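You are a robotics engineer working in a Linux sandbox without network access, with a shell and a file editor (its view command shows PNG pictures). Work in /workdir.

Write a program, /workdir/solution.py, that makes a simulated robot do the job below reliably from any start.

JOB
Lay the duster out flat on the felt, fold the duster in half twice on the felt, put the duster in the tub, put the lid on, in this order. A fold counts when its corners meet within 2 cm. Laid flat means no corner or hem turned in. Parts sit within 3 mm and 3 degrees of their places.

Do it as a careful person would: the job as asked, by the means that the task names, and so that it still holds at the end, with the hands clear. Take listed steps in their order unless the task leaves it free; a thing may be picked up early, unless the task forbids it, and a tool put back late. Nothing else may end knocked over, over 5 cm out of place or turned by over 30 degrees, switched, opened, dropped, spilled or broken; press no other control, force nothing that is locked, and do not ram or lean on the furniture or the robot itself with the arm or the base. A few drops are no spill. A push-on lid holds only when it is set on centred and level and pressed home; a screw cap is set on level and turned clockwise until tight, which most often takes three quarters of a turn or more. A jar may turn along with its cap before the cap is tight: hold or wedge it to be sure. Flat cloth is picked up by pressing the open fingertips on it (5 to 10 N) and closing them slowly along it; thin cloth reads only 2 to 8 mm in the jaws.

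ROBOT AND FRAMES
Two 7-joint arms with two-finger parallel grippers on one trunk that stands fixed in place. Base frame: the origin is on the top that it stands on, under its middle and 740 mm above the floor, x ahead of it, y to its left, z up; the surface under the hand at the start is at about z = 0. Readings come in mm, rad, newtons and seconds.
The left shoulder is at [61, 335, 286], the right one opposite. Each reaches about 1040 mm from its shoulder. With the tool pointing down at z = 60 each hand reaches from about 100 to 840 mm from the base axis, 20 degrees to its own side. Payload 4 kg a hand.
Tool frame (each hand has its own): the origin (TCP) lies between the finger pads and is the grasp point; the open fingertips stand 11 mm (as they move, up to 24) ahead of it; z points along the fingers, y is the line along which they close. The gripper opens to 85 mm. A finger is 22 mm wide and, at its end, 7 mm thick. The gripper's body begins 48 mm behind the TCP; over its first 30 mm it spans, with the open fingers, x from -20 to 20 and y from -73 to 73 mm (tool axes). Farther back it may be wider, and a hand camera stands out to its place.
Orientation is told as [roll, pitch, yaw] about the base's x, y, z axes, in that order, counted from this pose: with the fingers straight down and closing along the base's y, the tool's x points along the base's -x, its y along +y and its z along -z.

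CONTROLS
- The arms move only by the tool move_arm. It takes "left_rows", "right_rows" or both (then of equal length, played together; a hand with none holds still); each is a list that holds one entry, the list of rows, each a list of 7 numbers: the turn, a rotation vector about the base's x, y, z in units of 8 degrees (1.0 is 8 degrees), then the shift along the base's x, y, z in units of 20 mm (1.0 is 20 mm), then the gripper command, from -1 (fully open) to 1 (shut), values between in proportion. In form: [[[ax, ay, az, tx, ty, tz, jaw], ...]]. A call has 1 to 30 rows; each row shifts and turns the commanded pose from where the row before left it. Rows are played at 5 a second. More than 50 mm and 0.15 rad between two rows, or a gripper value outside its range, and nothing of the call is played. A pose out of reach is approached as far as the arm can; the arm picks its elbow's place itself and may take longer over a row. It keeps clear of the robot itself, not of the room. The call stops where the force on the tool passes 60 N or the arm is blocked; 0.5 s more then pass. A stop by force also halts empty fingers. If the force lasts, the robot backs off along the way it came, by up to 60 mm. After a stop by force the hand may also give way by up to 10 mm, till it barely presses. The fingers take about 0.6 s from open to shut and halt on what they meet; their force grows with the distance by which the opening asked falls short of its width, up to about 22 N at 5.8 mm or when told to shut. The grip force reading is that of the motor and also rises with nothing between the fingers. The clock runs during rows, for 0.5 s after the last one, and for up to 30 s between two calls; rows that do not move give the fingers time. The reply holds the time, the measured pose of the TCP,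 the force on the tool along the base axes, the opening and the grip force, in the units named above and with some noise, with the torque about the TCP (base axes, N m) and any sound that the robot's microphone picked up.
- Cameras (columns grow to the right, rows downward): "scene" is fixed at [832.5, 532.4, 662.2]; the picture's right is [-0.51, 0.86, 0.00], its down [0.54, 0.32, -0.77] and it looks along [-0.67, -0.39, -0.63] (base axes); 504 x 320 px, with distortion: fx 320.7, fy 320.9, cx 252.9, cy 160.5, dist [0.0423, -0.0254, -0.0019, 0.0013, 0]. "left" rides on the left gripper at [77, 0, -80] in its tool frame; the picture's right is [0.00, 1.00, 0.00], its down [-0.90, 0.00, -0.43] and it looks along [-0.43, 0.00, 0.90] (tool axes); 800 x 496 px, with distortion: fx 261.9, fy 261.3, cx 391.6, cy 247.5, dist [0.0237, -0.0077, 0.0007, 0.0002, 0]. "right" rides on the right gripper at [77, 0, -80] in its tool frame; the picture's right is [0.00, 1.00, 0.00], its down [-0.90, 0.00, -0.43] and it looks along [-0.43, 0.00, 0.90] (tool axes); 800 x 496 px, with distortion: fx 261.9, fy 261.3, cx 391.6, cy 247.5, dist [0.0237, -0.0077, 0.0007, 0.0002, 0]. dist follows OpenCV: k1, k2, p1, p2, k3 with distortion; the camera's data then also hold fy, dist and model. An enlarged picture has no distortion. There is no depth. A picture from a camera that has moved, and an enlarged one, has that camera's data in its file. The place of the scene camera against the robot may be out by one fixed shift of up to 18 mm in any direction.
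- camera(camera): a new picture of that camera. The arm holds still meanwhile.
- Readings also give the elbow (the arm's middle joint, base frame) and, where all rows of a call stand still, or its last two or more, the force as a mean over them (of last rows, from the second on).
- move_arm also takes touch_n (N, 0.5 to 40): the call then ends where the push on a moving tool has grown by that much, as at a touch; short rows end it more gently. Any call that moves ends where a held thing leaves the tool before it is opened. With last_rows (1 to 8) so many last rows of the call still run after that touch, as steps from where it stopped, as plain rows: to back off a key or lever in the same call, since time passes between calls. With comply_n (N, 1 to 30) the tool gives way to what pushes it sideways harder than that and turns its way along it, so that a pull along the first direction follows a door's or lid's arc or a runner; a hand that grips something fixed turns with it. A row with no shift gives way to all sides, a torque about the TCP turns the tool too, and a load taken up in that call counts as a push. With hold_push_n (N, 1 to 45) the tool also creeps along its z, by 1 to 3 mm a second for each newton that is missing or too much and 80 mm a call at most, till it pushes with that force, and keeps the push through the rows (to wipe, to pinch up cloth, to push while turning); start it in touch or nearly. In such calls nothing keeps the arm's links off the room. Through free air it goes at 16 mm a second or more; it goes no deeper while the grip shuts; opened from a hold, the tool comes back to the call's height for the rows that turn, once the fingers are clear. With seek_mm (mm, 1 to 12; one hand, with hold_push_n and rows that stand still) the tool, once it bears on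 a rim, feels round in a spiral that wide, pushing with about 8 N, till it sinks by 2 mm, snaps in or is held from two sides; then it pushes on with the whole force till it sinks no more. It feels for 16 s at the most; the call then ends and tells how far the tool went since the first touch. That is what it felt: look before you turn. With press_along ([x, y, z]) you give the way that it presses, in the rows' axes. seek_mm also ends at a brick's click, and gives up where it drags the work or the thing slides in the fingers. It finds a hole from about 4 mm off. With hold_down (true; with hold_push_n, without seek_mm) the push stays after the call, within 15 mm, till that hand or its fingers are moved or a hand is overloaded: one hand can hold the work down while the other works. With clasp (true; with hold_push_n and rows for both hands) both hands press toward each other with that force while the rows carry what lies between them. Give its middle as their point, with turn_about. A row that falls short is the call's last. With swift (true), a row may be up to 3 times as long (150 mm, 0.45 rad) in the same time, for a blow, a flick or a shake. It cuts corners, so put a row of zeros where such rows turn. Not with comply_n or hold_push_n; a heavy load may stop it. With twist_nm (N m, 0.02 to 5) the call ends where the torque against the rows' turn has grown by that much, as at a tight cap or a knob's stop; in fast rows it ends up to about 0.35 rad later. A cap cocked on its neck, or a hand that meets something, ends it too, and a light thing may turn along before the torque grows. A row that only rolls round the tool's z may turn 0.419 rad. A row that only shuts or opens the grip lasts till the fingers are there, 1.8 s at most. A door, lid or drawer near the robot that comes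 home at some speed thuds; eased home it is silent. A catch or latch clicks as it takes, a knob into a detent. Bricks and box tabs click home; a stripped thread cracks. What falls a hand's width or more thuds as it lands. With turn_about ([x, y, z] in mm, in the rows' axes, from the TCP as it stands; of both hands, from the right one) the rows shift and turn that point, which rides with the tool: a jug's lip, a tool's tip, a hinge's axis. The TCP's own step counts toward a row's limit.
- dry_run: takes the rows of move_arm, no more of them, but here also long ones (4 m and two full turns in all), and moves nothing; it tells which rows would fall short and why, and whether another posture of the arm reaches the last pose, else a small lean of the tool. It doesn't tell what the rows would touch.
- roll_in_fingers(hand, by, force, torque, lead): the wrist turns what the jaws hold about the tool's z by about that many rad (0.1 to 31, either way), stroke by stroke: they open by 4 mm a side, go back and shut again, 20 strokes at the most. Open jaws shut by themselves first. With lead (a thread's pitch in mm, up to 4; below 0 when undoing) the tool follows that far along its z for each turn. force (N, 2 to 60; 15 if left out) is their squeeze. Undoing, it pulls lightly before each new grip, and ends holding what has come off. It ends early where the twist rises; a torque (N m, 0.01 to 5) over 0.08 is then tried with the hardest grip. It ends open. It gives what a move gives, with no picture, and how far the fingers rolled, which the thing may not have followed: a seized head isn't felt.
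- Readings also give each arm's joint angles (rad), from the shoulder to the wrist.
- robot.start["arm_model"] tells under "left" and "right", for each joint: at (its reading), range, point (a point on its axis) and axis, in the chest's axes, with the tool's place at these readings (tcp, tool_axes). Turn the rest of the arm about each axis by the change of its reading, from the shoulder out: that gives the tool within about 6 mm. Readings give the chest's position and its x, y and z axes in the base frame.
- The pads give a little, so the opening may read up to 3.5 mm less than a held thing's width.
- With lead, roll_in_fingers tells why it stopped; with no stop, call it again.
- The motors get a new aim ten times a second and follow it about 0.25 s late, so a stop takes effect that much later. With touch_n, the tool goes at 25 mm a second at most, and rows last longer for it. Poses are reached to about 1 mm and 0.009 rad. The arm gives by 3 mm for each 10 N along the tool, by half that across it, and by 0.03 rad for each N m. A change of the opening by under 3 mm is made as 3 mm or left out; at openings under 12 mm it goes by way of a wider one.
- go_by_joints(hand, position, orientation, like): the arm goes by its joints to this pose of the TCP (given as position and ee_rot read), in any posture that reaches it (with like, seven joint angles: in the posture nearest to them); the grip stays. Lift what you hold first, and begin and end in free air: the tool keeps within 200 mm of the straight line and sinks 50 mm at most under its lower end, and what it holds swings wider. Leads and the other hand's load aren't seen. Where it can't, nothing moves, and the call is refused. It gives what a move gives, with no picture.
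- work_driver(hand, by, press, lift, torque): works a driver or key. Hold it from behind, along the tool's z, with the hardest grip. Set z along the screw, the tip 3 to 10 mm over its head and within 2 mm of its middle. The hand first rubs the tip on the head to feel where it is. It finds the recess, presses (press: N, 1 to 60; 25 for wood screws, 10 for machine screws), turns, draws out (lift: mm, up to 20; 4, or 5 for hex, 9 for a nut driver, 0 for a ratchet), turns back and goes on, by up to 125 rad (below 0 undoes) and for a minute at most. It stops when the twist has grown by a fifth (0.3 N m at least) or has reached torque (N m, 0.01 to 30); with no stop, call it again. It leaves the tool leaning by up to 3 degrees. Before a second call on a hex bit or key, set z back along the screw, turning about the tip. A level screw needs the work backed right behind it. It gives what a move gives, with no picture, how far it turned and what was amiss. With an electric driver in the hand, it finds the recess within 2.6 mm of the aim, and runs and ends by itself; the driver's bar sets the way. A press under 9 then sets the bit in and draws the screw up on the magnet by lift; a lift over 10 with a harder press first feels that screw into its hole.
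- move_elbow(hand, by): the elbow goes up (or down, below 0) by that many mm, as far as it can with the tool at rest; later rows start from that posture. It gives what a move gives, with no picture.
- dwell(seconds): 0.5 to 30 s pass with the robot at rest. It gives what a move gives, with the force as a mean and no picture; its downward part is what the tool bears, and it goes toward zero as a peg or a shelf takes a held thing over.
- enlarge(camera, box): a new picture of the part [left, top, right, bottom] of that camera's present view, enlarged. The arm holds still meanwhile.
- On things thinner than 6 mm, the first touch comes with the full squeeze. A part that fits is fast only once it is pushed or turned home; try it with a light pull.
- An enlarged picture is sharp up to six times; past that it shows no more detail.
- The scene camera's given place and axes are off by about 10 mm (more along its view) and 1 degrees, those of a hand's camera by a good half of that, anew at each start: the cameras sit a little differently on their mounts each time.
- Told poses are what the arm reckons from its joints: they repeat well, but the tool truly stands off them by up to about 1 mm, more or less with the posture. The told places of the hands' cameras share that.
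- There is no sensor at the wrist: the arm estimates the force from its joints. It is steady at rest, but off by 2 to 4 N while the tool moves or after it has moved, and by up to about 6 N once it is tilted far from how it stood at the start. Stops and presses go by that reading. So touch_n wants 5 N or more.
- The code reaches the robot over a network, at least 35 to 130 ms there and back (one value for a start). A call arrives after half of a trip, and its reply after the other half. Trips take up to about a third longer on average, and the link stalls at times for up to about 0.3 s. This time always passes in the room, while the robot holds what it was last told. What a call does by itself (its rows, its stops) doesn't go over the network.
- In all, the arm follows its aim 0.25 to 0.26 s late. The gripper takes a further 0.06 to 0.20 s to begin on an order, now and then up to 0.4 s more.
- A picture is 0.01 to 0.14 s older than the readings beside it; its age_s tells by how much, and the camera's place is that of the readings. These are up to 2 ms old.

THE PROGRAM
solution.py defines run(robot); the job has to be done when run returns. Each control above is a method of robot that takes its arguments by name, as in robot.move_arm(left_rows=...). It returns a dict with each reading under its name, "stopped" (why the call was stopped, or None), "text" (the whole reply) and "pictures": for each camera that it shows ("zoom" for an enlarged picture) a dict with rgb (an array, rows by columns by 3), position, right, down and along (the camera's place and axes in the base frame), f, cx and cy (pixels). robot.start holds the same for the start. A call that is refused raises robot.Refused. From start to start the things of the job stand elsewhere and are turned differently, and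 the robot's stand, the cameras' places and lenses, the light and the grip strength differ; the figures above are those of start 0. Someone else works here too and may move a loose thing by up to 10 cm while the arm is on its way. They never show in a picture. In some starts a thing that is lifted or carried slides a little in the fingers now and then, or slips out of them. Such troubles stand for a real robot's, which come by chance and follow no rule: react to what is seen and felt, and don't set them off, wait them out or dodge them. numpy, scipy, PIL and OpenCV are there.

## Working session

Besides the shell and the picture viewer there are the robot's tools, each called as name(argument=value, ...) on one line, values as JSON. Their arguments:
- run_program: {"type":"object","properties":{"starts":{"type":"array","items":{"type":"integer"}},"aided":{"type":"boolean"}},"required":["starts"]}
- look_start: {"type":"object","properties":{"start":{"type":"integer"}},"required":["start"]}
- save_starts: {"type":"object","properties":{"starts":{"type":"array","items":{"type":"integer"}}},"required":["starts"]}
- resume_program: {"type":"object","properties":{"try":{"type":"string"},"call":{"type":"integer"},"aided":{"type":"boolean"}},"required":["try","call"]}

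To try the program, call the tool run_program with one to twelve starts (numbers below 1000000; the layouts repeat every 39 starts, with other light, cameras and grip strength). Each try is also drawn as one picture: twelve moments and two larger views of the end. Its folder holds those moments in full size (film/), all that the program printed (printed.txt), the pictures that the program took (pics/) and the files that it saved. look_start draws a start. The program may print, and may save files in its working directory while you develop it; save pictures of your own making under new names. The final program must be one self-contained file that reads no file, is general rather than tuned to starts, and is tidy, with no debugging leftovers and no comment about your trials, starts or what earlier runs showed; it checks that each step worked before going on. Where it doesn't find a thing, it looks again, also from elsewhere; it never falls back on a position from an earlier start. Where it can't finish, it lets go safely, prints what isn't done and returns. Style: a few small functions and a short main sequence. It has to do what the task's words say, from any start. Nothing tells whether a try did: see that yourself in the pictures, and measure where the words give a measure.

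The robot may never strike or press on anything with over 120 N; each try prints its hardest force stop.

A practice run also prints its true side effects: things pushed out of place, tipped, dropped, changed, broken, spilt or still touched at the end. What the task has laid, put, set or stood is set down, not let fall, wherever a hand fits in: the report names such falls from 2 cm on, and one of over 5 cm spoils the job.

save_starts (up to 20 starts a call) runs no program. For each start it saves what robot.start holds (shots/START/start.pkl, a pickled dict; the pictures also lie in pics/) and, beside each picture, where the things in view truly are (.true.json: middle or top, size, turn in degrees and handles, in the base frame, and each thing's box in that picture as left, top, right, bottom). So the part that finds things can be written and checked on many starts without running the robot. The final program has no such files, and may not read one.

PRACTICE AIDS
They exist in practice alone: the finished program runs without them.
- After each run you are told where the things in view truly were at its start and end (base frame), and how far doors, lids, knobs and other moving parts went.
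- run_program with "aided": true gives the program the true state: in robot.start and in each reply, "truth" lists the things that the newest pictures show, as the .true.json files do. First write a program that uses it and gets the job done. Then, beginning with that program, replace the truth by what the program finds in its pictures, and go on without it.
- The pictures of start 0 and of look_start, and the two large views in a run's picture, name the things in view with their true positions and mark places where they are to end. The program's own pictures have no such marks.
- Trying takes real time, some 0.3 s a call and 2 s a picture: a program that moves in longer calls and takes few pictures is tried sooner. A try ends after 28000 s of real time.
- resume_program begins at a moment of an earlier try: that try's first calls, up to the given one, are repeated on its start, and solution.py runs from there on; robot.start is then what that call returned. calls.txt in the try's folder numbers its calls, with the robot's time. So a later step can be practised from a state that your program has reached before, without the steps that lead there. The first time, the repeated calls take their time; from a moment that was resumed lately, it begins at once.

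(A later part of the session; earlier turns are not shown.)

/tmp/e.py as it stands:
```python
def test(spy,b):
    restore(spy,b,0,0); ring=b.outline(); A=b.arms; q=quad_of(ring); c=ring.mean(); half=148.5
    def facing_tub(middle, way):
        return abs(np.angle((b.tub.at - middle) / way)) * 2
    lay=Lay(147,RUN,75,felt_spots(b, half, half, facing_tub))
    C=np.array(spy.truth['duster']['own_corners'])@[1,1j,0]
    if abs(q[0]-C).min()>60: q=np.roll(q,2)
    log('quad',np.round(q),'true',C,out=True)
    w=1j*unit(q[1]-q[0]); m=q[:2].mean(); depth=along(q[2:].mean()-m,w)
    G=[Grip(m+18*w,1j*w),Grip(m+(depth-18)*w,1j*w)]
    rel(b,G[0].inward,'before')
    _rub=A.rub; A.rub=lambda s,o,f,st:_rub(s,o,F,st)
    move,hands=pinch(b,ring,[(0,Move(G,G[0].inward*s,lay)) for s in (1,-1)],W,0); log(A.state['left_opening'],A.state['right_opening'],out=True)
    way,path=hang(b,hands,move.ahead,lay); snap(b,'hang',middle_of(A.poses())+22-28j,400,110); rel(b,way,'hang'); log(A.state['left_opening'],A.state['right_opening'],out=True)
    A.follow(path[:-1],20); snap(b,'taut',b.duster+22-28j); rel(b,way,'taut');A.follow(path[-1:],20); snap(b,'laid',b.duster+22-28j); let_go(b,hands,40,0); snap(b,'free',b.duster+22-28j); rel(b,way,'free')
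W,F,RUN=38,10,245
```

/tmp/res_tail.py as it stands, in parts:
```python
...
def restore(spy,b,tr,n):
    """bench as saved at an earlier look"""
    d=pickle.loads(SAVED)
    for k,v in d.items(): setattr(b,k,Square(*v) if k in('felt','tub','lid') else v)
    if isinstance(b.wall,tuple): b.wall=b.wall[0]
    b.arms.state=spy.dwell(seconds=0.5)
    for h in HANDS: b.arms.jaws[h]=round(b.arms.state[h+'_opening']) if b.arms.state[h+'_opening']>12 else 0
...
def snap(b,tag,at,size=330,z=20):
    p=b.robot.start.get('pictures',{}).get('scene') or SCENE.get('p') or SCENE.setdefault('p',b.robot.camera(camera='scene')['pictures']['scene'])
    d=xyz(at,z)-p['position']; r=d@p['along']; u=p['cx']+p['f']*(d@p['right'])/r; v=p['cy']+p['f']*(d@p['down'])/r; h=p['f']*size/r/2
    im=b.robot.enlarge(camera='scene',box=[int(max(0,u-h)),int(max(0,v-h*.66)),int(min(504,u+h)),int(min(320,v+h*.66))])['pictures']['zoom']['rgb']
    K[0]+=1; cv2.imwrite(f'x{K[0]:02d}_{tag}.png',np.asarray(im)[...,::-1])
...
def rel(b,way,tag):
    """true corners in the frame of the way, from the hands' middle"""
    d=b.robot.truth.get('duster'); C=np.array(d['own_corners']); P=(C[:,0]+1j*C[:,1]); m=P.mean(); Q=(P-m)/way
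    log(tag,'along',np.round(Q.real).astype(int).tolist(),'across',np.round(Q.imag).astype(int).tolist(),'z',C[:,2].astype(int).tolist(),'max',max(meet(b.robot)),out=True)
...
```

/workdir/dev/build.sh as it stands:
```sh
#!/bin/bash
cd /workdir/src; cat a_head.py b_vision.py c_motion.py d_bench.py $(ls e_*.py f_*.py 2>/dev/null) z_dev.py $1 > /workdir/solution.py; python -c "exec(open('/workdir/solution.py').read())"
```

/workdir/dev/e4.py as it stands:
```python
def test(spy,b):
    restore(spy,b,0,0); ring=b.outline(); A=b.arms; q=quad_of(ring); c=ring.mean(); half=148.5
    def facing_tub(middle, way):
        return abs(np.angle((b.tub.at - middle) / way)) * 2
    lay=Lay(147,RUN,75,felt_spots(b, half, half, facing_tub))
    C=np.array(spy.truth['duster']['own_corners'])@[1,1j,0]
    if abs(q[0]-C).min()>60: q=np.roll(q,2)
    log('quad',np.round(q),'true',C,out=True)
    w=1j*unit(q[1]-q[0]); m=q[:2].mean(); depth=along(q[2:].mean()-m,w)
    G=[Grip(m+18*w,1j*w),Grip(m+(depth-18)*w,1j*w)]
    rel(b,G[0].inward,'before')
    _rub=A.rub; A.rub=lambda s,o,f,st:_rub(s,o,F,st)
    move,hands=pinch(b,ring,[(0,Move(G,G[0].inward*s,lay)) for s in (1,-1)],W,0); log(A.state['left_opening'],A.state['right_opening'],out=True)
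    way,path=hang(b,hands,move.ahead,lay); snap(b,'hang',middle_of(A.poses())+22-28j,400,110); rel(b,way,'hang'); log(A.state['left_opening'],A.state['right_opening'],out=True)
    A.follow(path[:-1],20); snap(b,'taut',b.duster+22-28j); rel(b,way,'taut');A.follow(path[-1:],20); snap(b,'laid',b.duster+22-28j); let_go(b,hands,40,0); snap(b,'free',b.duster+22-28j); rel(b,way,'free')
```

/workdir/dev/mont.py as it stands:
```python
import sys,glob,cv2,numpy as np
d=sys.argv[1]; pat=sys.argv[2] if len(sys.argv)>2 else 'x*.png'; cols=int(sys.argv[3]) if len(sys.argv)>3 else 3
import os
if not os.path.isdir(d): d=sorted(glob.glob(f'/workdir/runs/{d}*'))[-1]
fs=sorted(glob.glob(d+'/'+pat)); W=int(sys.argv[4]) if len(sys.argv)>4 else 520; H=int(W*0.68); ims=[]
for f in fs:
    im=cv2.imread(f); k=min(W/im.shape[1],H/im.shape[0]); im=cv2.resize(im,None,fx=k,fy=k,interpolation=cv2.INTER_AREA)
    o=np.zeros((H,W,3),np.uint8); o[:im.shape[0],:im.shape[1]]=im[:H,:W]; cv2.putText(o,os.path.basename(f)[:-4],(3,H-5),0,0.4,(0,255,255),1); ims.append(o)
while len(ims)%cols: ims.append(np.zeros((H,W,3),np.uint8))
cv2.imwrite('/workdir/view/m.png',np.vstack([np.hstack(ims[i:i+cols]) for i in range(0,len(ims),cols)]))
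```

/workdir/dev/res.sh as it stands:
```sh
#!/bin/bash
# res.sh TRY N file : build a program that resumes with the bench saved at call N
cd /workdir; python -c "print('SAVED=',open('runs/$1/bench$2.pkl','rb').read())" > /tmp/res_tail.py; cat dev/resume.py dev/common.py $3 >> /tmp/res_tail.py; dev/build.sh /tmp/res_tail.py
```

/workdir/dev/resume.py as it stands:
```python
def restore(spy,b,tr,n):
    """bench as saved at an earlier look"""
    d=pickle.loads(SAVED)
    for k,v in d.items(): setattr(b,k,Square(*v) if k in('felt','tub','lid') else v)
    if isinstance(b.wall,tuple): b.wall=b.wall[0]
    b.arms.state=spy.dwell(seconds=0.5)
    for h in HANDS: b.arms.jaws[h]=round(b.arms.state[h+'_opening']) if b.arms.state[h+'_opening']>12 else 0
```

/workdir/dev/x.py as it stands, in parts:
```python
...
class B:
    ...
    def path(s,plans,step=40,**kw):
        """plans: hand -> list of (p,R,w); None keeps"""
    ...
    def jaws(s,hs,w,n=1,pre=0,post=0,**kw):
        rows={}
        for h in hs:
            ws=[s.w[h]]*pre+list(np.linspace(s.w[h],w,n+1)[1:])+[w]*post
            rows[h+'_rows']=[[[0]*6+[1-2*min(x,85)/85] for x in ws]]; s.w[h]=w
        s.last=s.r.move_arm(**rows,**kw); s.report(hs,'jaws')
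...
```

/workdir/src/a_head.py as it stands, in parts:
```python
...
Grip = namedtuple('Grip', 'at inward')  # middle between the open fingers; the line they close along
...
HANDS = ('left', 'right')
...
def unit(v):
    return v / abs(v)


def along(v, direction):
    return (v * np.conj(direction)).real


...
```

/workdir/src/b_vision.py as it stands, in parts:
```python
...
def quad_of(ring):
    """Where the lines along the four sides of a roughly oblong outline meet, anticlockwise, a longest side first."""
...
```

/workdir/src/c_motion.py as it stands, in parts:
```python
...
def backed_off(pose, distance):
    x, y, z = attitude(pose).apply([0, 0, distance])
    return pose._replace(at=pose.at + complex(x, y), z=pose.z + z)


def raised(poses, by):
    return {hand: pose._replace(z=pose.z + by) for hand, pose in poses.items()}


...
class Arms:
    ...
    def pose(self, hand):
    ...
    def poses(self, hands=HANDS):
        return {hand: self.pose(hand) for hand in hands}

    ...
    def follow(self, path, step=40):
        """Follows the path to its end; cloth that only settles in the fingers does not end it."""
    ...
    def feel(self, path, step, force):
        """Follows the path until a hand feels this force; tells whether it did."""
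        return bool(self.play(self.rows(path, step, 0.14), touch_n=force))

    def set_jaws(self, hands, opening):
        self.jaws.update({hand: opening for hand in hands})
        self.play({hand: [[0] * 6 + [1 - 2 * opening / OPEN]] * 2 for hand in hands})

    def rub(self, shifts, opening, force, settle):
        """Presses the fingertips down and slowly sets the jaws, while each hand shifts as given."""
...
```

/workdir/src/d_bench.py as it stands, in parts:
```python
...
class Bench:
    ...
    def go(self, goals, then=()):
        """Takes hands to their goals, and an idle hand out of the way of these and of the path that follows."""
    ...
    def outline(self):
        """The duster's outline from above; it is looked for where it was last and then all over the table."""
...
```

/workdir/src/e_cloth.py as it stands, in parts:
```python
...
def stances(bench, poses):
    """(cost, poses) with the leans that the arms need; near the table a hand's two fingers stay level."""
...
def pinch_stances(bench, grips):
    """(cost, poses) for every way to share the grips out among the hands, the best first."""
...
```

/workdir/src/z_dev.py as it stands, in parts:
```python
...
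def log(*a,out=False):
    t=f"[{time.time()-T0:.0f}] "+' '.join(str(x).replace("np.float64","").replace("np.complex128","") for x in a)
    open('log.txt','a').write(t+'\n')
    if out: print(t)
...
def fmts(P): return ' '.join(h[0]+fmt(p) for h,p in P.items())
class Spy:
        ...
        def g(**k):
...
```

resume_program(try="025_start2", call=107, aided=true)

```text
start 2: the program ran to its end; ended at 266 s after 22 calls; force stops 0; side effects: none; picture: runs/032_start2/film.png
truly, at the start (base frame, mm): duster middle [199.0, 77.0, 17.0], its own corners [[311.0, 62.0, 5.0], [261.0, -10.0, 6.0], [125.0, 131.0, 1.0], [252.0, 153.0, 4.0]], 29% lying open; felt top [474.0, 276.0, 0.0], turned 45.0 degrees; duster tub top [768.0, 477.0, 4.0], turned 46.0 degrees; tub middle [768.0, 477.0, 25.0], turned 46.0 degrees; tub lid middle [545.0, 630.0, 17.0], turned -54.0 degrees
truly, at the end (base frame, mm): duster middle [479.0, 197.0, 5.0], its own corners [[408.0, 124.0, 1.0], [392.0, 152.0, 5.0], [398.0, 143.0, 1.0], [429.0, 126.0, 2.0]], 26% lying open; felt top [474.0, 276.0, 0.0], turned 45.0 degrees; duster tub top [768.0, 477.0, 4.0], turned 46.0 degrees; tub middle [768.0, 477.0, 25.0], turned 46.0 degrees; tub lid middle [545.0, 630.0, 17.0], turned -54.0 degrees
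[4] quad [375.+137.j 579.+354.j 467.+450.j 262.+237.j] true [377.+144.j 370.+146.j 572.+359.j 570.+352.j]
[4] before along [143, 146, -148, -141] across [4, -3, -2, 1] z [1, 1, 2, 1] max 294
[40] 2.9 2.0
[58] hang along [-8, -11, 11, 7] across [-14, 14, 5, -6] z [58, 43, 38, 51] max 33
[58] 2.9 2.0
[74] taut along [6, -11, -8, 14] across [-11, 14, 7, -9] z [1, 6, 1, 1] max 34
[85] free along [1, -15, -9, 22] across [-12, 16, 7, -10] z [1, 5, 1, 2] max 45
[85] end t 266.2 calls 22 [(0.5)]
```

```bash
cd /workdir; python dev/mont.py 032 'x*.png' 2 500
```

```text
(no output)
```

View /workdir/view/m.png

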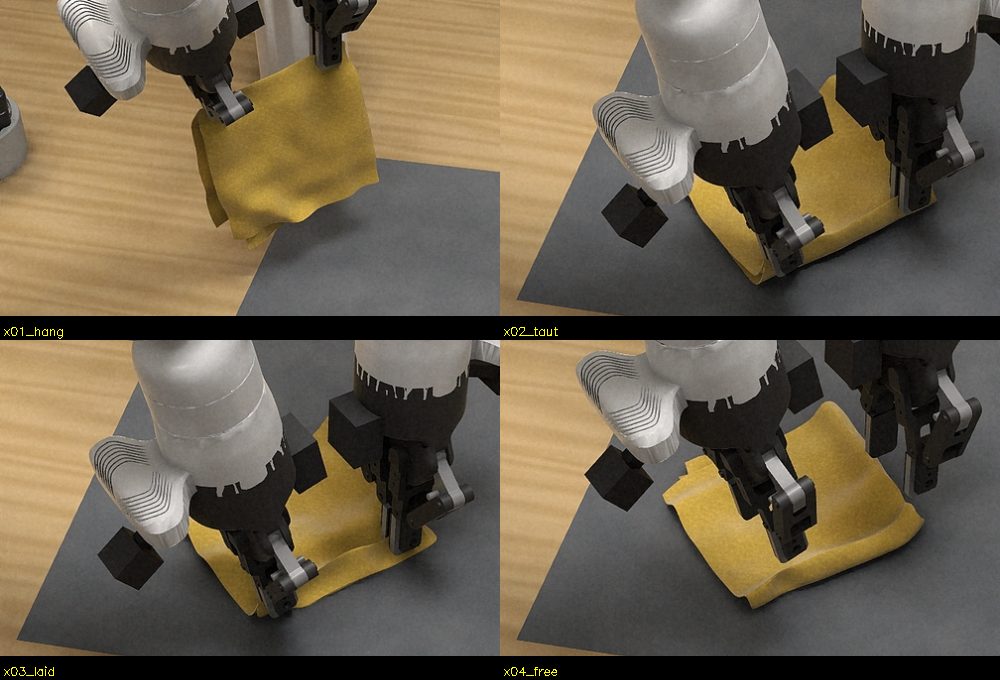

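```bash
cd /workdir; sed -i "s/log('quad',np.round(q),'true',C,out=True)/pass/; s/rel(b,G\[0\].inward,'before')/pass/" dev/e4.py; (cat dev/e4.py; echo "W,F,RUN=68,10,235") > /tmp/e.py; dev/res.sh 025_start2 107 /tmp/e.py
```

```text
(no output)
```

resume_program(try="025_start2", call=107, aided=true)

```text
start 2: the program ran to its end; ended at 270 s after 23 calls; force stops 0; side effects: none; picture: runs/033_start2/film.png
truly, at the start (base frame, mm): duster middle [199.0, 77.0, 17.0], its own corners [[311.0, 62.0, 5.0], [261.0, -10.0, 6.0], [125.0, 131.0, 1.0], [252.0, 153.0, 4.0]], 29% lying open; felt top [474.0, 276.0, 0.0], turned 45.0 degrees; duster tub top [768.0, 477.0, 4.0], turned 46.0 degrees; tub middle [768.0, 477.0, 25.0], turned 46.0 degrees; tub lid middle [545.0, 630.0, 17.0], turned -54.0 degrees
truly, at the end (base frame, mm): duster middle [369.0, 303.0, 6.0], its own corners [[336.0, 189.0, 1.0], [325.0, 200.0, 1.0], [316.0, 253.0, 1.0], [344.0, 245.0, 1.0]], 29% lying open; felt top [474.0, 276.0, 0.0], turned 45.0 degrees; duster tub top [768.0, 477.0, 4.0], turned 46.0 degrees; tub middle [768.0, 477.0, 25.0], turned 46.0 degrees; tub lid middle [545.0, 630.0, 17.0], turned -54.0 degrees
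[38] 4.0 4.4
[52] hang along [-6, -13, 13, 6] across [-25, -5, 24, 7] z [76, 67, 49, 72] max 59
[52] 2.9 2.9
[67] taut along [-1, -5, -7, 13] across [-31, -17, 35, 13] z [1, 1, 1, 1] max 67
[79] free along [-12, -16, 4, 24] across [-31, -16, 34, 13] z [1, 1, 1, 1] max 67
[79] end t 269.5 calls 23 [(0.5)]
```

```bash
cd /workdir; python dev/mont.py 033 'x*.png' 2 500
```

```text
(no output)
```

View /workdir/view/m.png

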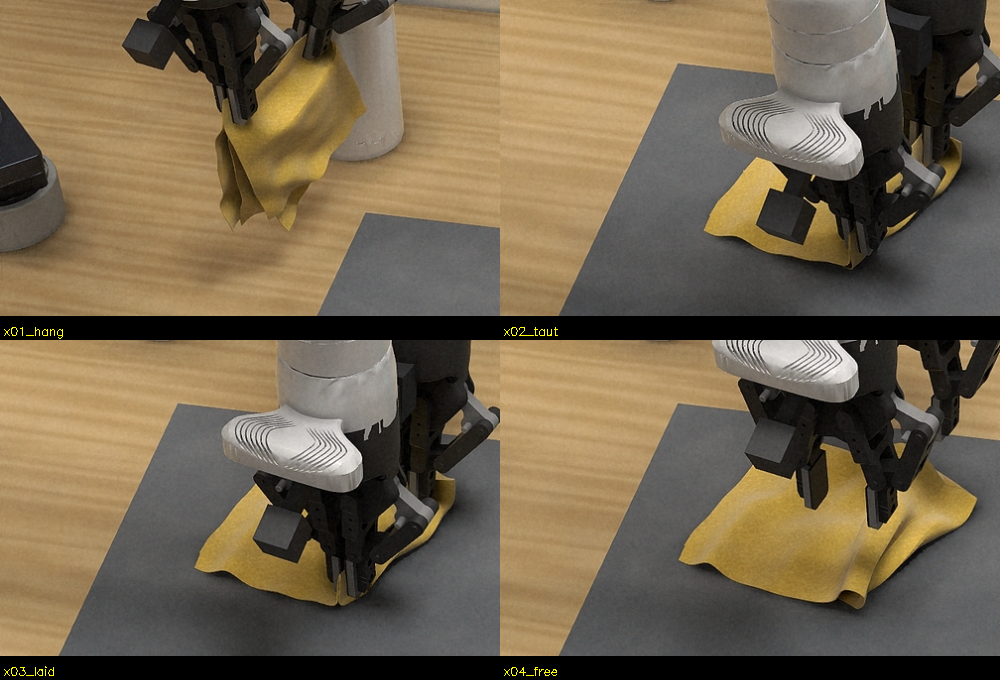

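```bash
cd /workdir; ls runs | head -40 | tr '\n' ' '; for r in 012 013 014 015 016 017 018; do echo "== $r"; tail -n 14 runs/${r}_start*/printed.txt | cut -c1-230; done; ls dev
```

```text
003_start2 004_start2 005_start2 006_start2 007_start2 008_start2 009_start2 010_start2 011_start2 012_start2 013_start2 014_start2 015_start2 016_start2 017_start2 018_start2 019_start2 020_start2 021_start0 021_start1 021_start2 021_start32 021_start4 021_start7 021_start8 021_start9 022_start0 022_start1 022_start32 022_start4 022_start8 022_start9 023_start0 023_start2 023_start3 023_start5 023_start8 023_start9 024_start0 024_start2 == 012
[67 t=209.0] jaws  l [463.1, 388.0, 25.5] F[-0.4, 0.7, 6.7] w2.0 j7 0.436
[69 t=210.0]   l [462.7, 388.2, 73.5] F[1.7, 0.1, 0.7] w2.0 j7 0.4
l3 corners [[665.0, 236.0, 1.0], [455.0, 60.0, 1.0], [256.0, 247.0, 1.0], [464.0, 401.0, 28.0]] open 0.93 top 59.0 sides [274.  273.1 260.2 261.4]
[76 t=212.7]   l [462.3, 363.3, 28.5] F[1.0, 0.2, 2.5] w2.0 j7 0.379
m3 corners [[665.0, 236.0, 1.0], [455.0, 60.0, 1.0], [256.0, 247.0, 1.0], [463.0, 389.0, 1.0]] open 0.91 top 21.0 sides [274.  273.1 251.  253.4]
[82 t=214.3]   l [463.2, 390.5, 28.5] F[1.6, -0.3, 1.7] w2.0 j7 0.433
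[87 t=216.7] jaws  l [463.6, 390.7, 24.5] F[0.3, 0.0, 4.6] w34.1 j7 0.436
[90 t=218.4]   l [461.4, 387.2, 175.7] F[1.3, -0.2, 0.3] w33.7 j7 0.305
e3 corners [[665.0, 236.0, 1.0], [455.0, 60.0, 1.0], [256.0, 247.0, 1.0], [466.0, 416.0, 1.0]] open 0.95 top 13.0 sides [274.  273.1 269.6 268.3]
[93 t=221.2]   r [330.5, -100.3, 251.4] F[1.0, 0.7, 1.2] w34.3 j7 -0.911
[94 t=222.2]   l [462.8, 387.5, 200.8] F[1.3, 0.0, -2.0] w33.7 j7 0.29
[96 t=224.2]   l [459.2, 250.0, 350.1] F[0.7, -0.5, 1.2] w85.1 j7 -0.129
top corners [[665.0, 236.0, 1.0], [455.0, 60.0, 1.0], [256.0, 247.0, 1.0], [466.0, 416.0, 1.0]] open 0.95 top 13.0 sides [274.  273.1 269.6 268.3]
[ 7.9 32.3  7.6 35.8]
== 013
[66 t=201.5]   l [450.3, 469.7, 28.7] F[0.4, -1.3, 0.2] w15.6 j7 0.564 r [252.7, 283.4, 29.1] F[0.2, -0.5, 0.3] w15.6 j7 -0.878
swept corners [[455.0, 477.0, 13.0], [289.0, 303.0, 34.0], [421.0, 92.0, 9.0], [592.0, 298.0, 1.0]] open 0.78 top 34.0 sides [241.4 250.1 267.8 225.7]
[72 t=203.2] jaws  l [450.3, 470.2, 25.7] F[0.1, 0.1, 5.1] w16.1 j7 0.557 r [252.4, 283.6, 24.6] F[-0.7, -2.7, 4.7] w15.6 j7 -0.881
[76 t=205.4]   l [449.9, 469.7, 174.6] F[0.4, -0.8, 0.4] w15.6 j7 0.457 r [253.2, 283.2, 171.0] F[0.1, 0.8, 2.2] w15.6 j7 -0.794
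end corners [[446.0, 491.0, 2.0], [289.0, 313.0, 34.0], [419.0, 98.0, 9.0], [591.0, 300.0, 1.0]] open 0.79 top 34.0 sides [239.5 252.5 265.4 239.8]
c0 corners [[446.0, 491.0, 2.0], [289.0, 313.0, 34.0], [419.0, 98.0, 9.0], [591.0, 300.0, 1.0]] open 0.79 top 34.0 sides [239.5 252.5 265.4 239.8]
c1 corners [[446.0, 491.0, 2.0], [289.0, 313.0, 34.0], [419.0, 98.0, 9.0], [591.0, 300.0, 1.0]] open 0.79 top 34.0 sides [239.5 252.5 265.4 239.8]
c2 corners [[446.0, 491.0, 2.0], [289.0, 313.0, 34.0], [419.0, 98.0, 9.0], [591.0, 300.0, 1.0]] open 0.79 top 34.0 sides [239.5 252.5 265.4 239.8]
c3 corners [[446.0, 491.0, 2.0], [289.0, 313.0, 34.0], [419.0, 98.0, 9.0], [591.0, 300.0, 1.0]] open 0.79 top 34.0 sides [239.5 252.5 265.4 239.8]
[82 t=209.1]   r [329.9, -99.6, 250.2] F[0.0, 0.5, 1.5] w15.6 j7 -0.422
[83 t=209.9]   l [450.0, 469.4, 200.6] F[0.8, -0.3, 0.6] w15.6 j7 0.442
[85 t=212.7]   l [460.2, 251.2, 349.5] F[0.7, -0.5, 1.8] w85.1 j7 -0.157
top corners [[446.0, 491.0, 2.0], [289.0, 313.0, 34.0], [419.0, 98.0, 9.0], [591.0, 300.0, 1.0]] open 0.79 top 34.0 sides [239.5 252.5 265.4 239.8]
[21.4 64.5 10.6 58.2]
== 014
[63 t=222.1]   r [452.4, 43.0, 159.9] F[-0.1, 1.4, 0.9] w36.3 j7 -1.129
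[64 t=224.1]   r [453.2, 43.1, 160.5] F[-0.6, 0.1, 0.6] w36.3 j7 0.072
[66 t=226.6]   r [275.0, 249.1, 159.0] F[-0.4, -0.9, 0.3] w36.3 j7 -0.197
[67 t=227.5]   r [275.0, 248.8, 157.0] F[0.0, -0.9, -0.4] w36.3 j7 -0.197
down corners [[676.0, 251.0, 1.0], [460.0, 58.0, 1.0], [266.0, 260.0, 1.0], [474.0, 451.0, 1.0]] open 0.98 top 13.0 sides [289.7 280.1 282.4 284.3]
[69 t=229.5]   r [257.2, 248.2, 147.3] F[0.1, -0.4, -0.1] w36.3 j7 -0.253
[71 t=230.6]   r [257.3, 249.2, 178.2] F[-1.0, 0.1, 0.4] w36.3 j7 -0.223
ironed corners [[676.0, 251.0, 1.0], [460.0, 58.0, 1.0], [266.0, 260.0, 1.0], [474.0, 451.0, 1.0]] open 0.98 top 13.0 sides [289.7 280.1 282.4 284.3]
[74 t=234.2]   r [330.0, -99.1, 249.5] F[-0.4, 0.1, 0.6] w36.3 j7 -0.169
[75 t=235.2]   l [685.3, 253.7, 200.4] F[0.7, 0.4, 0.0] w36.3 j7 1.398
[76 t=237.1]   l [685.6, 253.4, 200.3] F[0.3, -1.8, -0.3] w36.3 j7 0.286
[78 t=239.2]   l [479.6, 250.0, 350.3] F[1.8, -0.5, 0.2] w85.1 j7 0.337
top corners [[676.0, 251.0, 1.0], [460.0, 58.0, 1.0], [266.0, 260.0, 1.0], [474.0, 451.0, 1.0]] open 0.98 top 13.0 sides [289.7 280.1 282.4 284.3]
[ 5.5 15.3  9.1 16.1]
== 015
pinched corners [[666.0, 264.0, 1.0], [451.0, 69.0, 1.0], [277.0, 248.0, 1.0], [489.0, 441.0, 1.0]] open 0.89 top 22.0 sides [290.3 249.6 286.7 250.3]
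[31 t=261.7]   l [623.8, 273.4, 211.9] F[-0.6, -0.6, 0.1] w2.0 j7 -0.456 r [435.2, 103.0, 211.4] F[1.0, 0.0, 1.5] w2.0 j7 -0.684
hang corners [[638.0, 291.0, 58.0], [425.0, 96.0, 62.0], [424.0, 91.0, 56.0], [627.0, 286.0, 62.0]] open 0.08 top 202.0 sides [288.8   7.9 281.5  12.7]
[44 t=265.7]   l [497.0, 415.3, 28.7] F[0.9, -0.6, 1.7] w2.0 j7 0.12 r [309.3, 244.0, 28.2] F[0.1, -1.4, 1.6] w2.0 j7 -0.983
laid corners [[600.0, 335.0, 1.0], [386.0, 141.0, 3.0], [379.0, 136.0, 5.0], [582.0, 333.0, 6.0]] open 0.49 top 18.0 sides [288.9   8.8 282.9  18.8]
[60 t=274.3] slow  l [497.4, 415.1, 28.7] F[0.8, -0.5, 1.2] w40.5 j7 0.119 r [309.0, 244.1, 28.4] F[-0.6, -0.8, 1.3] w40.5 j7 -0.983
[63 t=276.7]   l [496.6, 415.3, 225.5] F[0.2, -1.1, 0.0] w40.5 j7 -0.134 r [308.2, 243.2, 225.1] F[0.9, -0.1, 2.0] w40.5 j7 -0.84
free corners [[600.0, 335.0, 1.0], [387.0, 140.0, 3.0], [380.0, 136.0, 4.0], [582.0, 333.0, 6.0]] open 0.51 top 14.0 sides [288.8   8.1 282.2  18.8]
[65 t=280.2]   r [328.8, -99.1, 251.2] F[-0.1, 1.0, 0.0] w40.5 j7 -0.831
[66 t=281.0]   l [496.6, 415.3, 225.4] F[0.3, -1.2, -0.1] w40.5 j7 -0.134
[66 t=282.2]   l [497.3, 415.5, 226.2] F[0.9, -1.7, -0.6] w40.5 j7 0.321
[67 t=284.0]   l [463.1, 275.4, 349.8] F[2.3, 2.3, 0.6] w84.7 j7 -0.079
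top corners [[600.0, 335.0, 1.0], [387.0, 140.0, 3.0], [380.0, 136.0, 4.0], [582.0, 333.0, 6.0]] open 0.51 top 14.0 sides [288.8   8.1 282.2  18.8]
meet 18.788294228055936 8.12403840463596 {'name': 'duster', 'centre': [447.0, 284.0, 2.0], 'corners': [[600.0, 335.0, 1.0], [504.0, 440.0, 7.0], [290.0, 236.0, 14.0], [380.0, 136.0, 4.0]], 'top_z': 14.0, 'own_corners': [[600.0, 33
== 016
hang corners [[444.0, 189.0, 64.0], [408.0, 180.0, 67.0], [400.0, 178.0, 52.0], [430.0, 194.0, 62.0]] open 0.07 top 207.0 sides [37.2 17.1 35.4 15. ]
[42 t=301.8]   l [519.1, 354.8, 33.7] F[-2.7, -0.6, 6.0] w3.5 j7 0.634
laid corners [[485.0, 222.0, 6.0], [467.0, 231.0, 5.0], [460.0, 222.0, 14.0], [465.0, 236.0, 1.0]] open 0.24 top 34.0 sides [20.1 14.5 19.7 24.9]
[49 t=304.4] jaws  l [519.9, 355.4, 35.5] F[0.1, 0.0, 0.3] w40.0 j7 0.634
[50 t=306.1]   l [515.2, 353.7, 223.5] F[0.4, -1.1, 0.6] w40.0 j7 0.73
free corners [[487.0, 223.0, 6.0], [468.0, 232.0, 4.0], [461.0, 222.0, 12.0], [466.0, 237.0, 1.0]] open 0.27 top 32.0 sides [21.1 14.6 19.3 25.7]
[52 t=307.1]   l [515.3, 353.9, 223.2] F[0.2, -1.3, 0.5] w40.0 j7 0.73
[53 t=308.5]   l [515.7, 353.5, 223.0] F[1.0, 0.4, 1.4] w40.0 j7 0.178
[54 t=310.1]   l [463.4, 276.3, 350.8] F[0.0, 0.6, 2.3] w85.1 j7 -0.072
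top corners [[487.0, 223.0, 6.0], [468.0, 232.0, 4.0], [461.0, 222.0, 12.0], [466.0, 237.0, 1.0]] open 0.27 top 32.0 sides [21.1 14.6 19.3 25.7]
meet [[ 0.  21.1 26.7 25.7]
 [21.1  0.  14.6  6.2]
 [26.7 14.6  0.  19.3]
 [25.7  6.2 19.3  0. ]] {'name': 'duster', 'centre': [480.0, 317.0, 5.0], 'corners': [[581.0, 312.0, 2.0], [491.0, 421.0, 11.0], [384.0, 328.0, 32.0], [461.0, 222.0, 12.0]], 'top_z': 32.0, 'own_corners': [[487.0, 223.0, 6.0], [468
== 017
tub corners [[487.0, 223.0, 6.0], [468.0, 232.0, 4.0], [461.0, 222.0, 12.0], [466.0, 237.0, 1.0]] open 0.27 top 32.0 sides [21.1 14.6 19.3 25.7]
{'stopped': None, 'text': 'left hand would fall short: row 1, 2 (row 1: joint 6 at its end (1 is at the shoulder); short by 174.0 mm and 0.0 rad; no clear posture reaches the last pose from here)', 'left hand would fall short': 'r
{'stopped': None, 'text': 'right hand would fall short: row 1 (row 1: the arm would meet the other arm; short by 75.0 mm and 0.0 rad; no clear posture reaches the last pose from here; it does with the tool turned by [0.524, -0.017
{'stopped': None, 'text': "right hand would fall short: row 2 (row 2: the arm would meet the robot's body; short by 25.0 mm and 0.0 rad; no clear posture reaches the last pose from here)", 'right hand would fall short': "row 2 (ro
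[8 t=314.9]   l [546.1, 629.2, 200.2] F[-0.8, 0.0, -0.1] w85.1 j7 0.723
lidtop corners [[487.0, 223.0, 6.0], [468.0, 232.0, 4.0], [461.0, 222.0, 12.0], [466.0, 237.0, 1.0]] open 0.27 top 32.0 sides [21.1 14.6 19.3 25.7]
[11 t=317.1]   l [391.1, 518.7, 199.7] F[0.3, 0.2, 1.4] w85.1 j7 0.663
[12 t=318.9]   l [390.6, 518.9, 199.8] F[1.4, -1.3, 0.7] w85.1 j7 0.26
[15 t=322.2]   l [391.1, 519.8, 108.1] F[1.0, -0.6, 0.6] w85.1 j7 0.712
side corners [[487.0, 223.0, 6.0], [468.0, 232.0, 4.0], [461.0, 222.0, 12.0], [466.0, 237.0, 1.0]] open 0.27 top 32.0 sides [21.1 14.6 19.3 25.7]
sidez corners [[487.0, 223.0, 6.0], [468.0, 232.0, 4.0], [461.0, 222.0, 12.0], [466.0, 237.0, 1.0]] open 0.27 top 32.0 sides [21.1 14.6 19.3 25.7]
[21 t=326.4]  stopped in row 2 (left hand): the arm was blocked (upper arm on something outside); the co l [395.6, 509.4, 127.8] F[1.1, 1.2, 0.3] w85.1 j7 1.379
[24 t=330.0]   l [767.1, 479.3, 179.4] F[0.6, -0.5, 0.5] w85.1 j7 2.347
tubtop corners [[487.0, 223.0, 6.0], [468.0, 232.0, 4.0], [461.0, 222.0, 12.0], [466.0, 237.0, 1.0]] open 0.27 top 32.0 sides [21.1 14.6 19.3 25.7]
== 018
[122 t=339.6]   l [545.4, 630.5, 200.6] F[2.3, 0.0, 1.3] w50.4 j7 1.306
[124 t=341.3]   l [544.8, 629.4, 35.6] F[-0.3, -0.7, 2.8] w50.4 j7 1.243
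[125 t=342.3] jaws  l [544.5, 630.2, 35.9] F[-0.2, -0.9, 2.4] w27.9 j7 1.243
held corners [[856.0, 496.0, 10.0], [791.0, 449.0, 9.0], [852.0, 474.0, 22.0], [846.0, 486.0, 6.0]] open 0.25 top 38.0 sides [80.2 67.2 20.9 14.7]
[129 t=343.8]   l [544.3, 629.9, 119.3] F[0.1, -1.3, -1.0] w27.9 j7 1.276
lidup corners [[856.0, 496.0, 10.0], [791.0, 449.0, 9.0], [852.0, 474.0, 22.0], [846.0, 486.0, 6.0]] open 0.25 top 38.0 sides [80.2 67.2 20.9 14.7]
{'name': 'tub', 'centre': [768.0, 477.0, 25.0], 'size': [190.0, 190.0, 50.0], 'yaw': 46.0, 'tilt': 0, 'foot_top_z': [0.0, 50.0]} {'name': 'tub lid', 'centre': [545.0, 630.0, 101.0], 'size': [192.0, 192.0, 34.0], 'yaw': -54.0, 'til
[134 t=346.9]   l [769.2, 478.7, 109.7] F[0.0, -0.1, 0.2] w27.9 j7 0.977
{'name': 'tub', 'centre': [768.0, 477.0, 25.0], 'size': [190.0, 190.0, 50.0], 'yaw': 46.0, 'tilt': 0, 'foot_top_z': [0.0, 50.0]} {'name': 'tub lid', 'centre': [769.0, 478.0, 91.0], 'size': [192.0, 192.0, 34.0], 'yaw': -45.0, 'tilt
[138 t=349.6]  stopped in row 8 (left hand): the force on the tool changed by as much as was asked; the c l [771.5, 479.2, 78.7] F[-1.0, 0.4, 2.8] w27.9 j7 0.991
{'name': 'tub', 'centre': [770.0, 479.0, 25.0], 'size': [190.0, 190.0, 50.0], 'yaw': 45.0, 'tilt': 0, 'foot_top_z': [0.0, 50.0]} {'name': 'tub lid', 'centre': [771.0, 479.0, 60.0], 'size': [192.0, 192.0, 34.0], 'yaw': -45.0, 'tilt
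[141 t=351.2] jaws  l [771.0, 478.5, 78.9] F[-0.6, 0.9, 2.4] w49.9 j7 0.993
[143 t=352.9]   l [708.7, 467.0, 150.1] F[1.3, 0.7, -0.8] w49.9 j7 1.04
{'name': 'tub', 'centre': [770.0, 479.0, 25.0], 'size': [190.0, 190.0, 50.0], 'yaw': 45.0, 'tilt': 0, 'foot_top_z': [0.0, 50.0]} {'name': 'tub lid', 'centre': [771.0, 479.0, 60.0], 'size': [192.0, 192.0, 34.0], 'yaw': -45.0, 'tilt
__pycache__
build.sh
col.py
common.py
crn.py
e1.py
e2.py
e3.py
e4.py
lg.sh
lib.py
mast.py
mock.py
mont.py
r1.py
r2.py
r3.py
rec.py
rect.py
res.sh
resume.py
sheet.py
t1.py
t2.py
t3.py
t4.py
x.py
```

```bash
cd /workdir; cat > dev/e5.py <<'E'
def test(spy,b):
    restore(spy,b,0,0); ring=b.outline(); A=b.arms; q=quad_of(ring); c=ring.mean(); half=148.5
    log(spy.truth['duster'],out=True)
    C=np.array(spy.truth['duster']['own_corners'])@[1,1j,0]
    if abs(q[0]-C).min()>60: q=np.roll(q,2)
    w=1j*unit(q[1]-q[0]); m=q[:2].mean(); depth=along(q[2:].mean()-m,w)
    G=[Grip(m+INS*w,1j*w),Grip(m+(depth-18)*w,1j*w)]
    P=pinch_stances(b,G)[0][1]; log(fmts(P),out=True); way=1j*w
    A.jaws.update(left=W,right=W); b.go({h:backed_off(p,70) for h,p in P.items()})
    A.follow([{h:backed_off(p,22) for h,p in P.items()}],20); A.feel([{h:backed_off(p,1) for h,p in P.items()}],5,8)
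    O=22-28j
    def st(t,z):
        snap(b,t,m+O,150,z); rel(b,way,t); log([(A.state[h+'_opening'],A.state[h+'_gripper_force']) for h in HANDS],out=True)
    A.rub({h:0 for h in P},24,F,6); st('half',10)
    A.rub({h:0 for h in P},SHUT,F,1); st('shut',10)
    A.follow([raised(A.poses(),25)],10); st('up25',25)
    A.follow([raised(A.poses(),60)],20); st('up85',70)
    A.follow([raised(A.poses(),90)],20); st('up175',150); snap(b,'all',m+O,330,110)
E
(cat dev/e5.py; echo "W,F,SHUT,INS=48,8,5,18") > /tmp/e.py; dev/res.sh 025_start2 107 /tmp/e.py
```

```text
(no output)
```

resume_program(try="025_start2", call=107, aided=true)

```text
start 2: the program ran to its end; ended at 254 s after 20 calls; force stops 0; side effects: duster is still touched; picture: runs/034_start2/film.png
truly, at the start (base frame, mm): duster middle [199.0, 77.0, 17.0], its own corners [[311.0, 62.0, 5.0], [261.0, -10.0, 6.0], [125.0, 131.0, 1.0], [252.0, 153.0, 4.0]], 29% lying open; felt top [474.0, 276.0, 0.0], turned 45.0 degrees; duster tub top [768.0, 477.0, 4.0], turned 46.0 degrees; tub middle [768.0, 477.0, 25.0], turned 46.0 degrees; tub lid middle [545.0, 630.0, 17.0], turned -54.0 degrees
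truly, at the end (base frame, mm): duster middle [423.0, 295.0, 111.0], its own corners [[465.0, 237.0, 47.0], [455.0, 247.0, 37.0], [483.0, 265.0, 37.0], [483.0, 255.0, 54.0]], 7% lying open; felt top [474.0, 276.0, 0.0], turned 45.0 degrees; duster tub top [768.0, 477.0, 4.0], turned 46.0 degrees; tub middle [768.0, 477.0, 25.0], turned 46.0 degrees; tub lid middle [545.0, 630.0, 17.0], turned -54.0 degrees
[3] {'name': 'duster', 'centre': [421.0, 294.0, 3.0], 'corners': [[377.0, 144.0, 1.0], [572.0, 359.0, 2.0], [470.0, 445.0, 13.0], [268.0, 237.0, 12.0]], 'top_z': 18.0, 'own_corners': [[377.0, 144.0, 1.0], [370.0, 146.0, 1.0], [572.0, 359.0, 2.0], [570.0, 352.0, 1.0]], 'lies_open': 0.5}
[3] r(458,264,0 y-223 l17) l(383,334,0 y-43 l3)
[21] half along [131, 136, -137, -130] across [4, -1, -2, 0] z [2, 1, 2, 1] max 272
[21] [(24.0, 1.5), (24.4, 1.1)]
[29] shut along [122, 126, -132, -116] across [4, -1, -3, 1] z [1, 1, 2, 1] max 258
[29] [(8.4, 9.9), (4.8, 3.9)]
[33] up25 along [121, 126, -132, -115] across [5, -1, -5, 0] z [1, 1, 2, 1] max 258
[33] [(4.0, 0.6), (4.4, 3.0)]
[38] up85 along [74, 81, -86, -69] across [2, -3, -2, 3] z [2, 1, 3, 1] max 166
[38] [(4.0, 1.2), (4.4, 3.2)]
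[42] up175 along [13, 15, -17, -11] across [5, -9, -1, 6] z [47, 37, 37, 54] max 35
[42] [(4.0, 0.6), (4.4, 3.1)]
[43] end t 253.2 calls 20 [(0.5)]
```

```bash
cd /workdir; python dev/mont.py 034 'x*.png' 3 500
```

```text
(no output)
```

View /workdir/view/m.png

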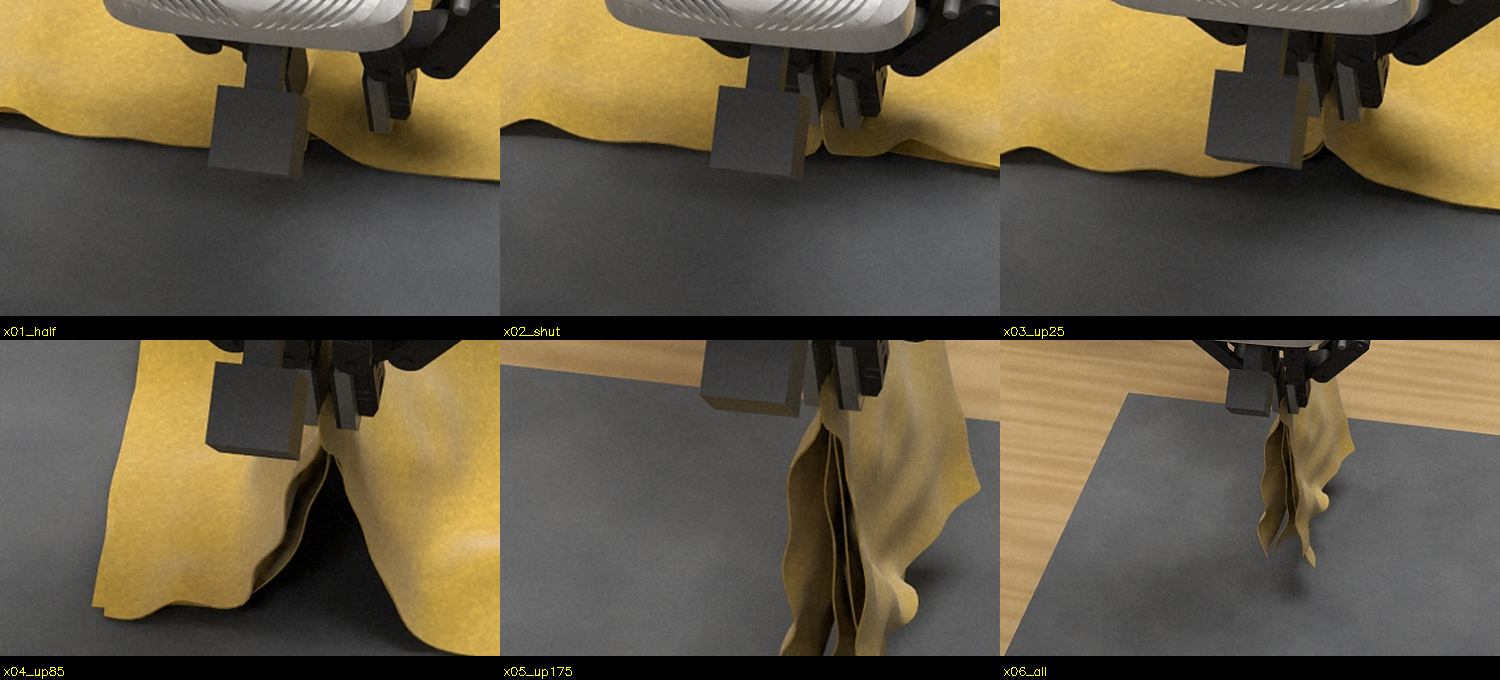

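```bash
cd /workdir; cat > dev/e6.py <<'E'
def tc(b): return np.array(b.robot.truth['duster']['own_corners'])
def test(spy,b):
    restore(spy,b,0,0); ring=b.outline(); A=b.arms; q=quad_of(ring); c=ring.mean(); O=22-28j
    C=tc(b)@[1,1j,0]; log(np.round(C),out=True)
    best=None
    for k in range(4):
        a,bb,cc,d=np.roll(C,-k)   # a->d, b->c
        way=unit(d+cc-a-bb)
        ins=[unit(cc-a),unit(d-bb)]
        G=[Grip(p+i*INS,i) for p,i in zip((a,bb),ins)]
        for cost,P in pinch_stances(b,G)[:3]:
            mid=(a+bb+cc+d)/4
            E={h:p._replace(at=p.at+2*way*along(mid-p.at,way),lean=0j) for h,p in P.items()}
            c2,E=stances(b,E)
            if best is None or cost+c2<best[0]: best=cost+c2,P,E,G,way,mid
    cost,P,E,G,way,mid=best; log(cost,fmts(P),fmts(E),out=True)
    A.jaws.update(left=W,right=W); b.go({h:backed_off(p,70) for h,p in P.items()})
    A.follow([{h:backed_off(p,22) for h,p in P.items()}],20); A.feel([{h:backed_off(p,1) for h,p in P.items()}],5,8)
    A.rub({h:g.inward*(W/2-2) for h,g in zip(P,G)},0,6,6)
    def st(t,at,z,size=170):
        snap(b,t,at+O,size,z); log(t,tc(b).astype(int).tolist(),[A.state[h+'_opening'] for h in HANDS],out=True)
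    st('pinch',P['right'].at,10)
    S=A.poses(); path=[]
    for s,z in ((0.04,35),(0.25,105),(0.5,120),(0.75,85),(0.92,35)):
        path.append(stances(b,{h:p._replace(at=p.at+2*s*way*along(mid-p.at,way),z=z,lean=0j) for h,p in S.items()})[1])
    A.follow(path[:3],20); st('mid',A.pose('right').at,90,260)
    A.follow(path[3:]+[{h:p._replace(at=S[h].at+2*way*along(mid-S[h].at,way),z=12) for h,p in E.items()}],20); st('end',A.pose('right').at,10); snap(b,'endL',A.pose('left').at+O,170,10)
    R=A.poses(); A.set_jaws(HANDS,36); st('open',A.pose('right').at,10)
    A.follow([raised(A.poses(),80)],20); st('up',R['right'].at,10); snap(b,'upL',R['left'].at+O,170,10); ring=b.outline(); snap(b,'all',ring.mean()+O,400,10)
E
(cat dev/e6.py; echo "W,INS=30,20") > /tmp/e.py; dev/res.sh 025_start2 92 /tmp/e.py
```

```text
(no output)
```

resume_program(try="025_start2", call=92, aided=true)

```text
start 2: the program ran to its end; ended at 218 s after 25 calls; force stops 0; side effects: none; picture: runs/035_start2/film.png
truly, at the start (base frame, mm): duster middle [199.0, 77.0, 17.0], its own corners [[311.0, 62.0, 5.0], [261.0, -10.0, 6.0], [125.0, 131.0, 1.0], [252.0, 153.0, 4.0]], 29% lying open; felt top [474.0, 276.0, 0.0], turned 45.0 degrees; duster tub top [768.0, 477.0, 4.0], turned 46.0 degrees; tub middle [768.0, 477.0, 25.0], turned 46.0 degrees; tub lid middle [545.0, 630.0, 17.0], turned -54.0 degrees
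truly, at the end (base frame, mm): duster middle [437.0, 213.0, 5.0], its own corners [[455.0, 47.0, 1.0], [397.0, 98.0, 3.0], [352.0, 355.0, 1.0], [599.0, 295.0, 1.0]], 63% lying open; felt top [474.0, 276.0, 0.0], turned 45.0 degrees; duster tub top [768.0, 477.0, 4.0], turned 46.0 degrees; tub middle [768.0, 477.0, 25.0], turned 46.0 degrees; tub lid middle [545.0, 630.0, 17.0], turned -54.0 degrees
[247] [420. +76.j 213.+274.j 420.+487.j 618.+281.j]
[247] 0.0 r(233,274,0 y-89 l0) l(420,467,0 y-180 l0) r(413,95,0 y-89 l0) l(605,282,0 y-180 l0)
[263] pinch [[418, 77, 1], [238, 277, 0], [420, 459, 0], [618, 282, 1]] [1.1, 2.0]
[269] mid [[444, 58, 1], [325, 191, 109], [351, 419, 1], [603, 294, 1]] [0.9, 2.0]
[276] end [[455, 47, 1], [410, 108, 5], [352, 355, 1], [599, 295, 1]] [0.9, 2.0]
[280] open [[455, 47, 1], [399, 105, 11], [352, 355, 1], [599, 295, 1]] [36.1, 36.1]
[283] up [[455, 47, 1], [397, 98, 3], [352, 355, 1], [599, 295, 1]] [36.1, 36.1]
[288] end t 217.4 calls 25 [(0.97), (0.62)]
```

```bash
cd /workdir; python dev/mont.py 035 'x*.png' 4 400
```

```text
(no output)
```

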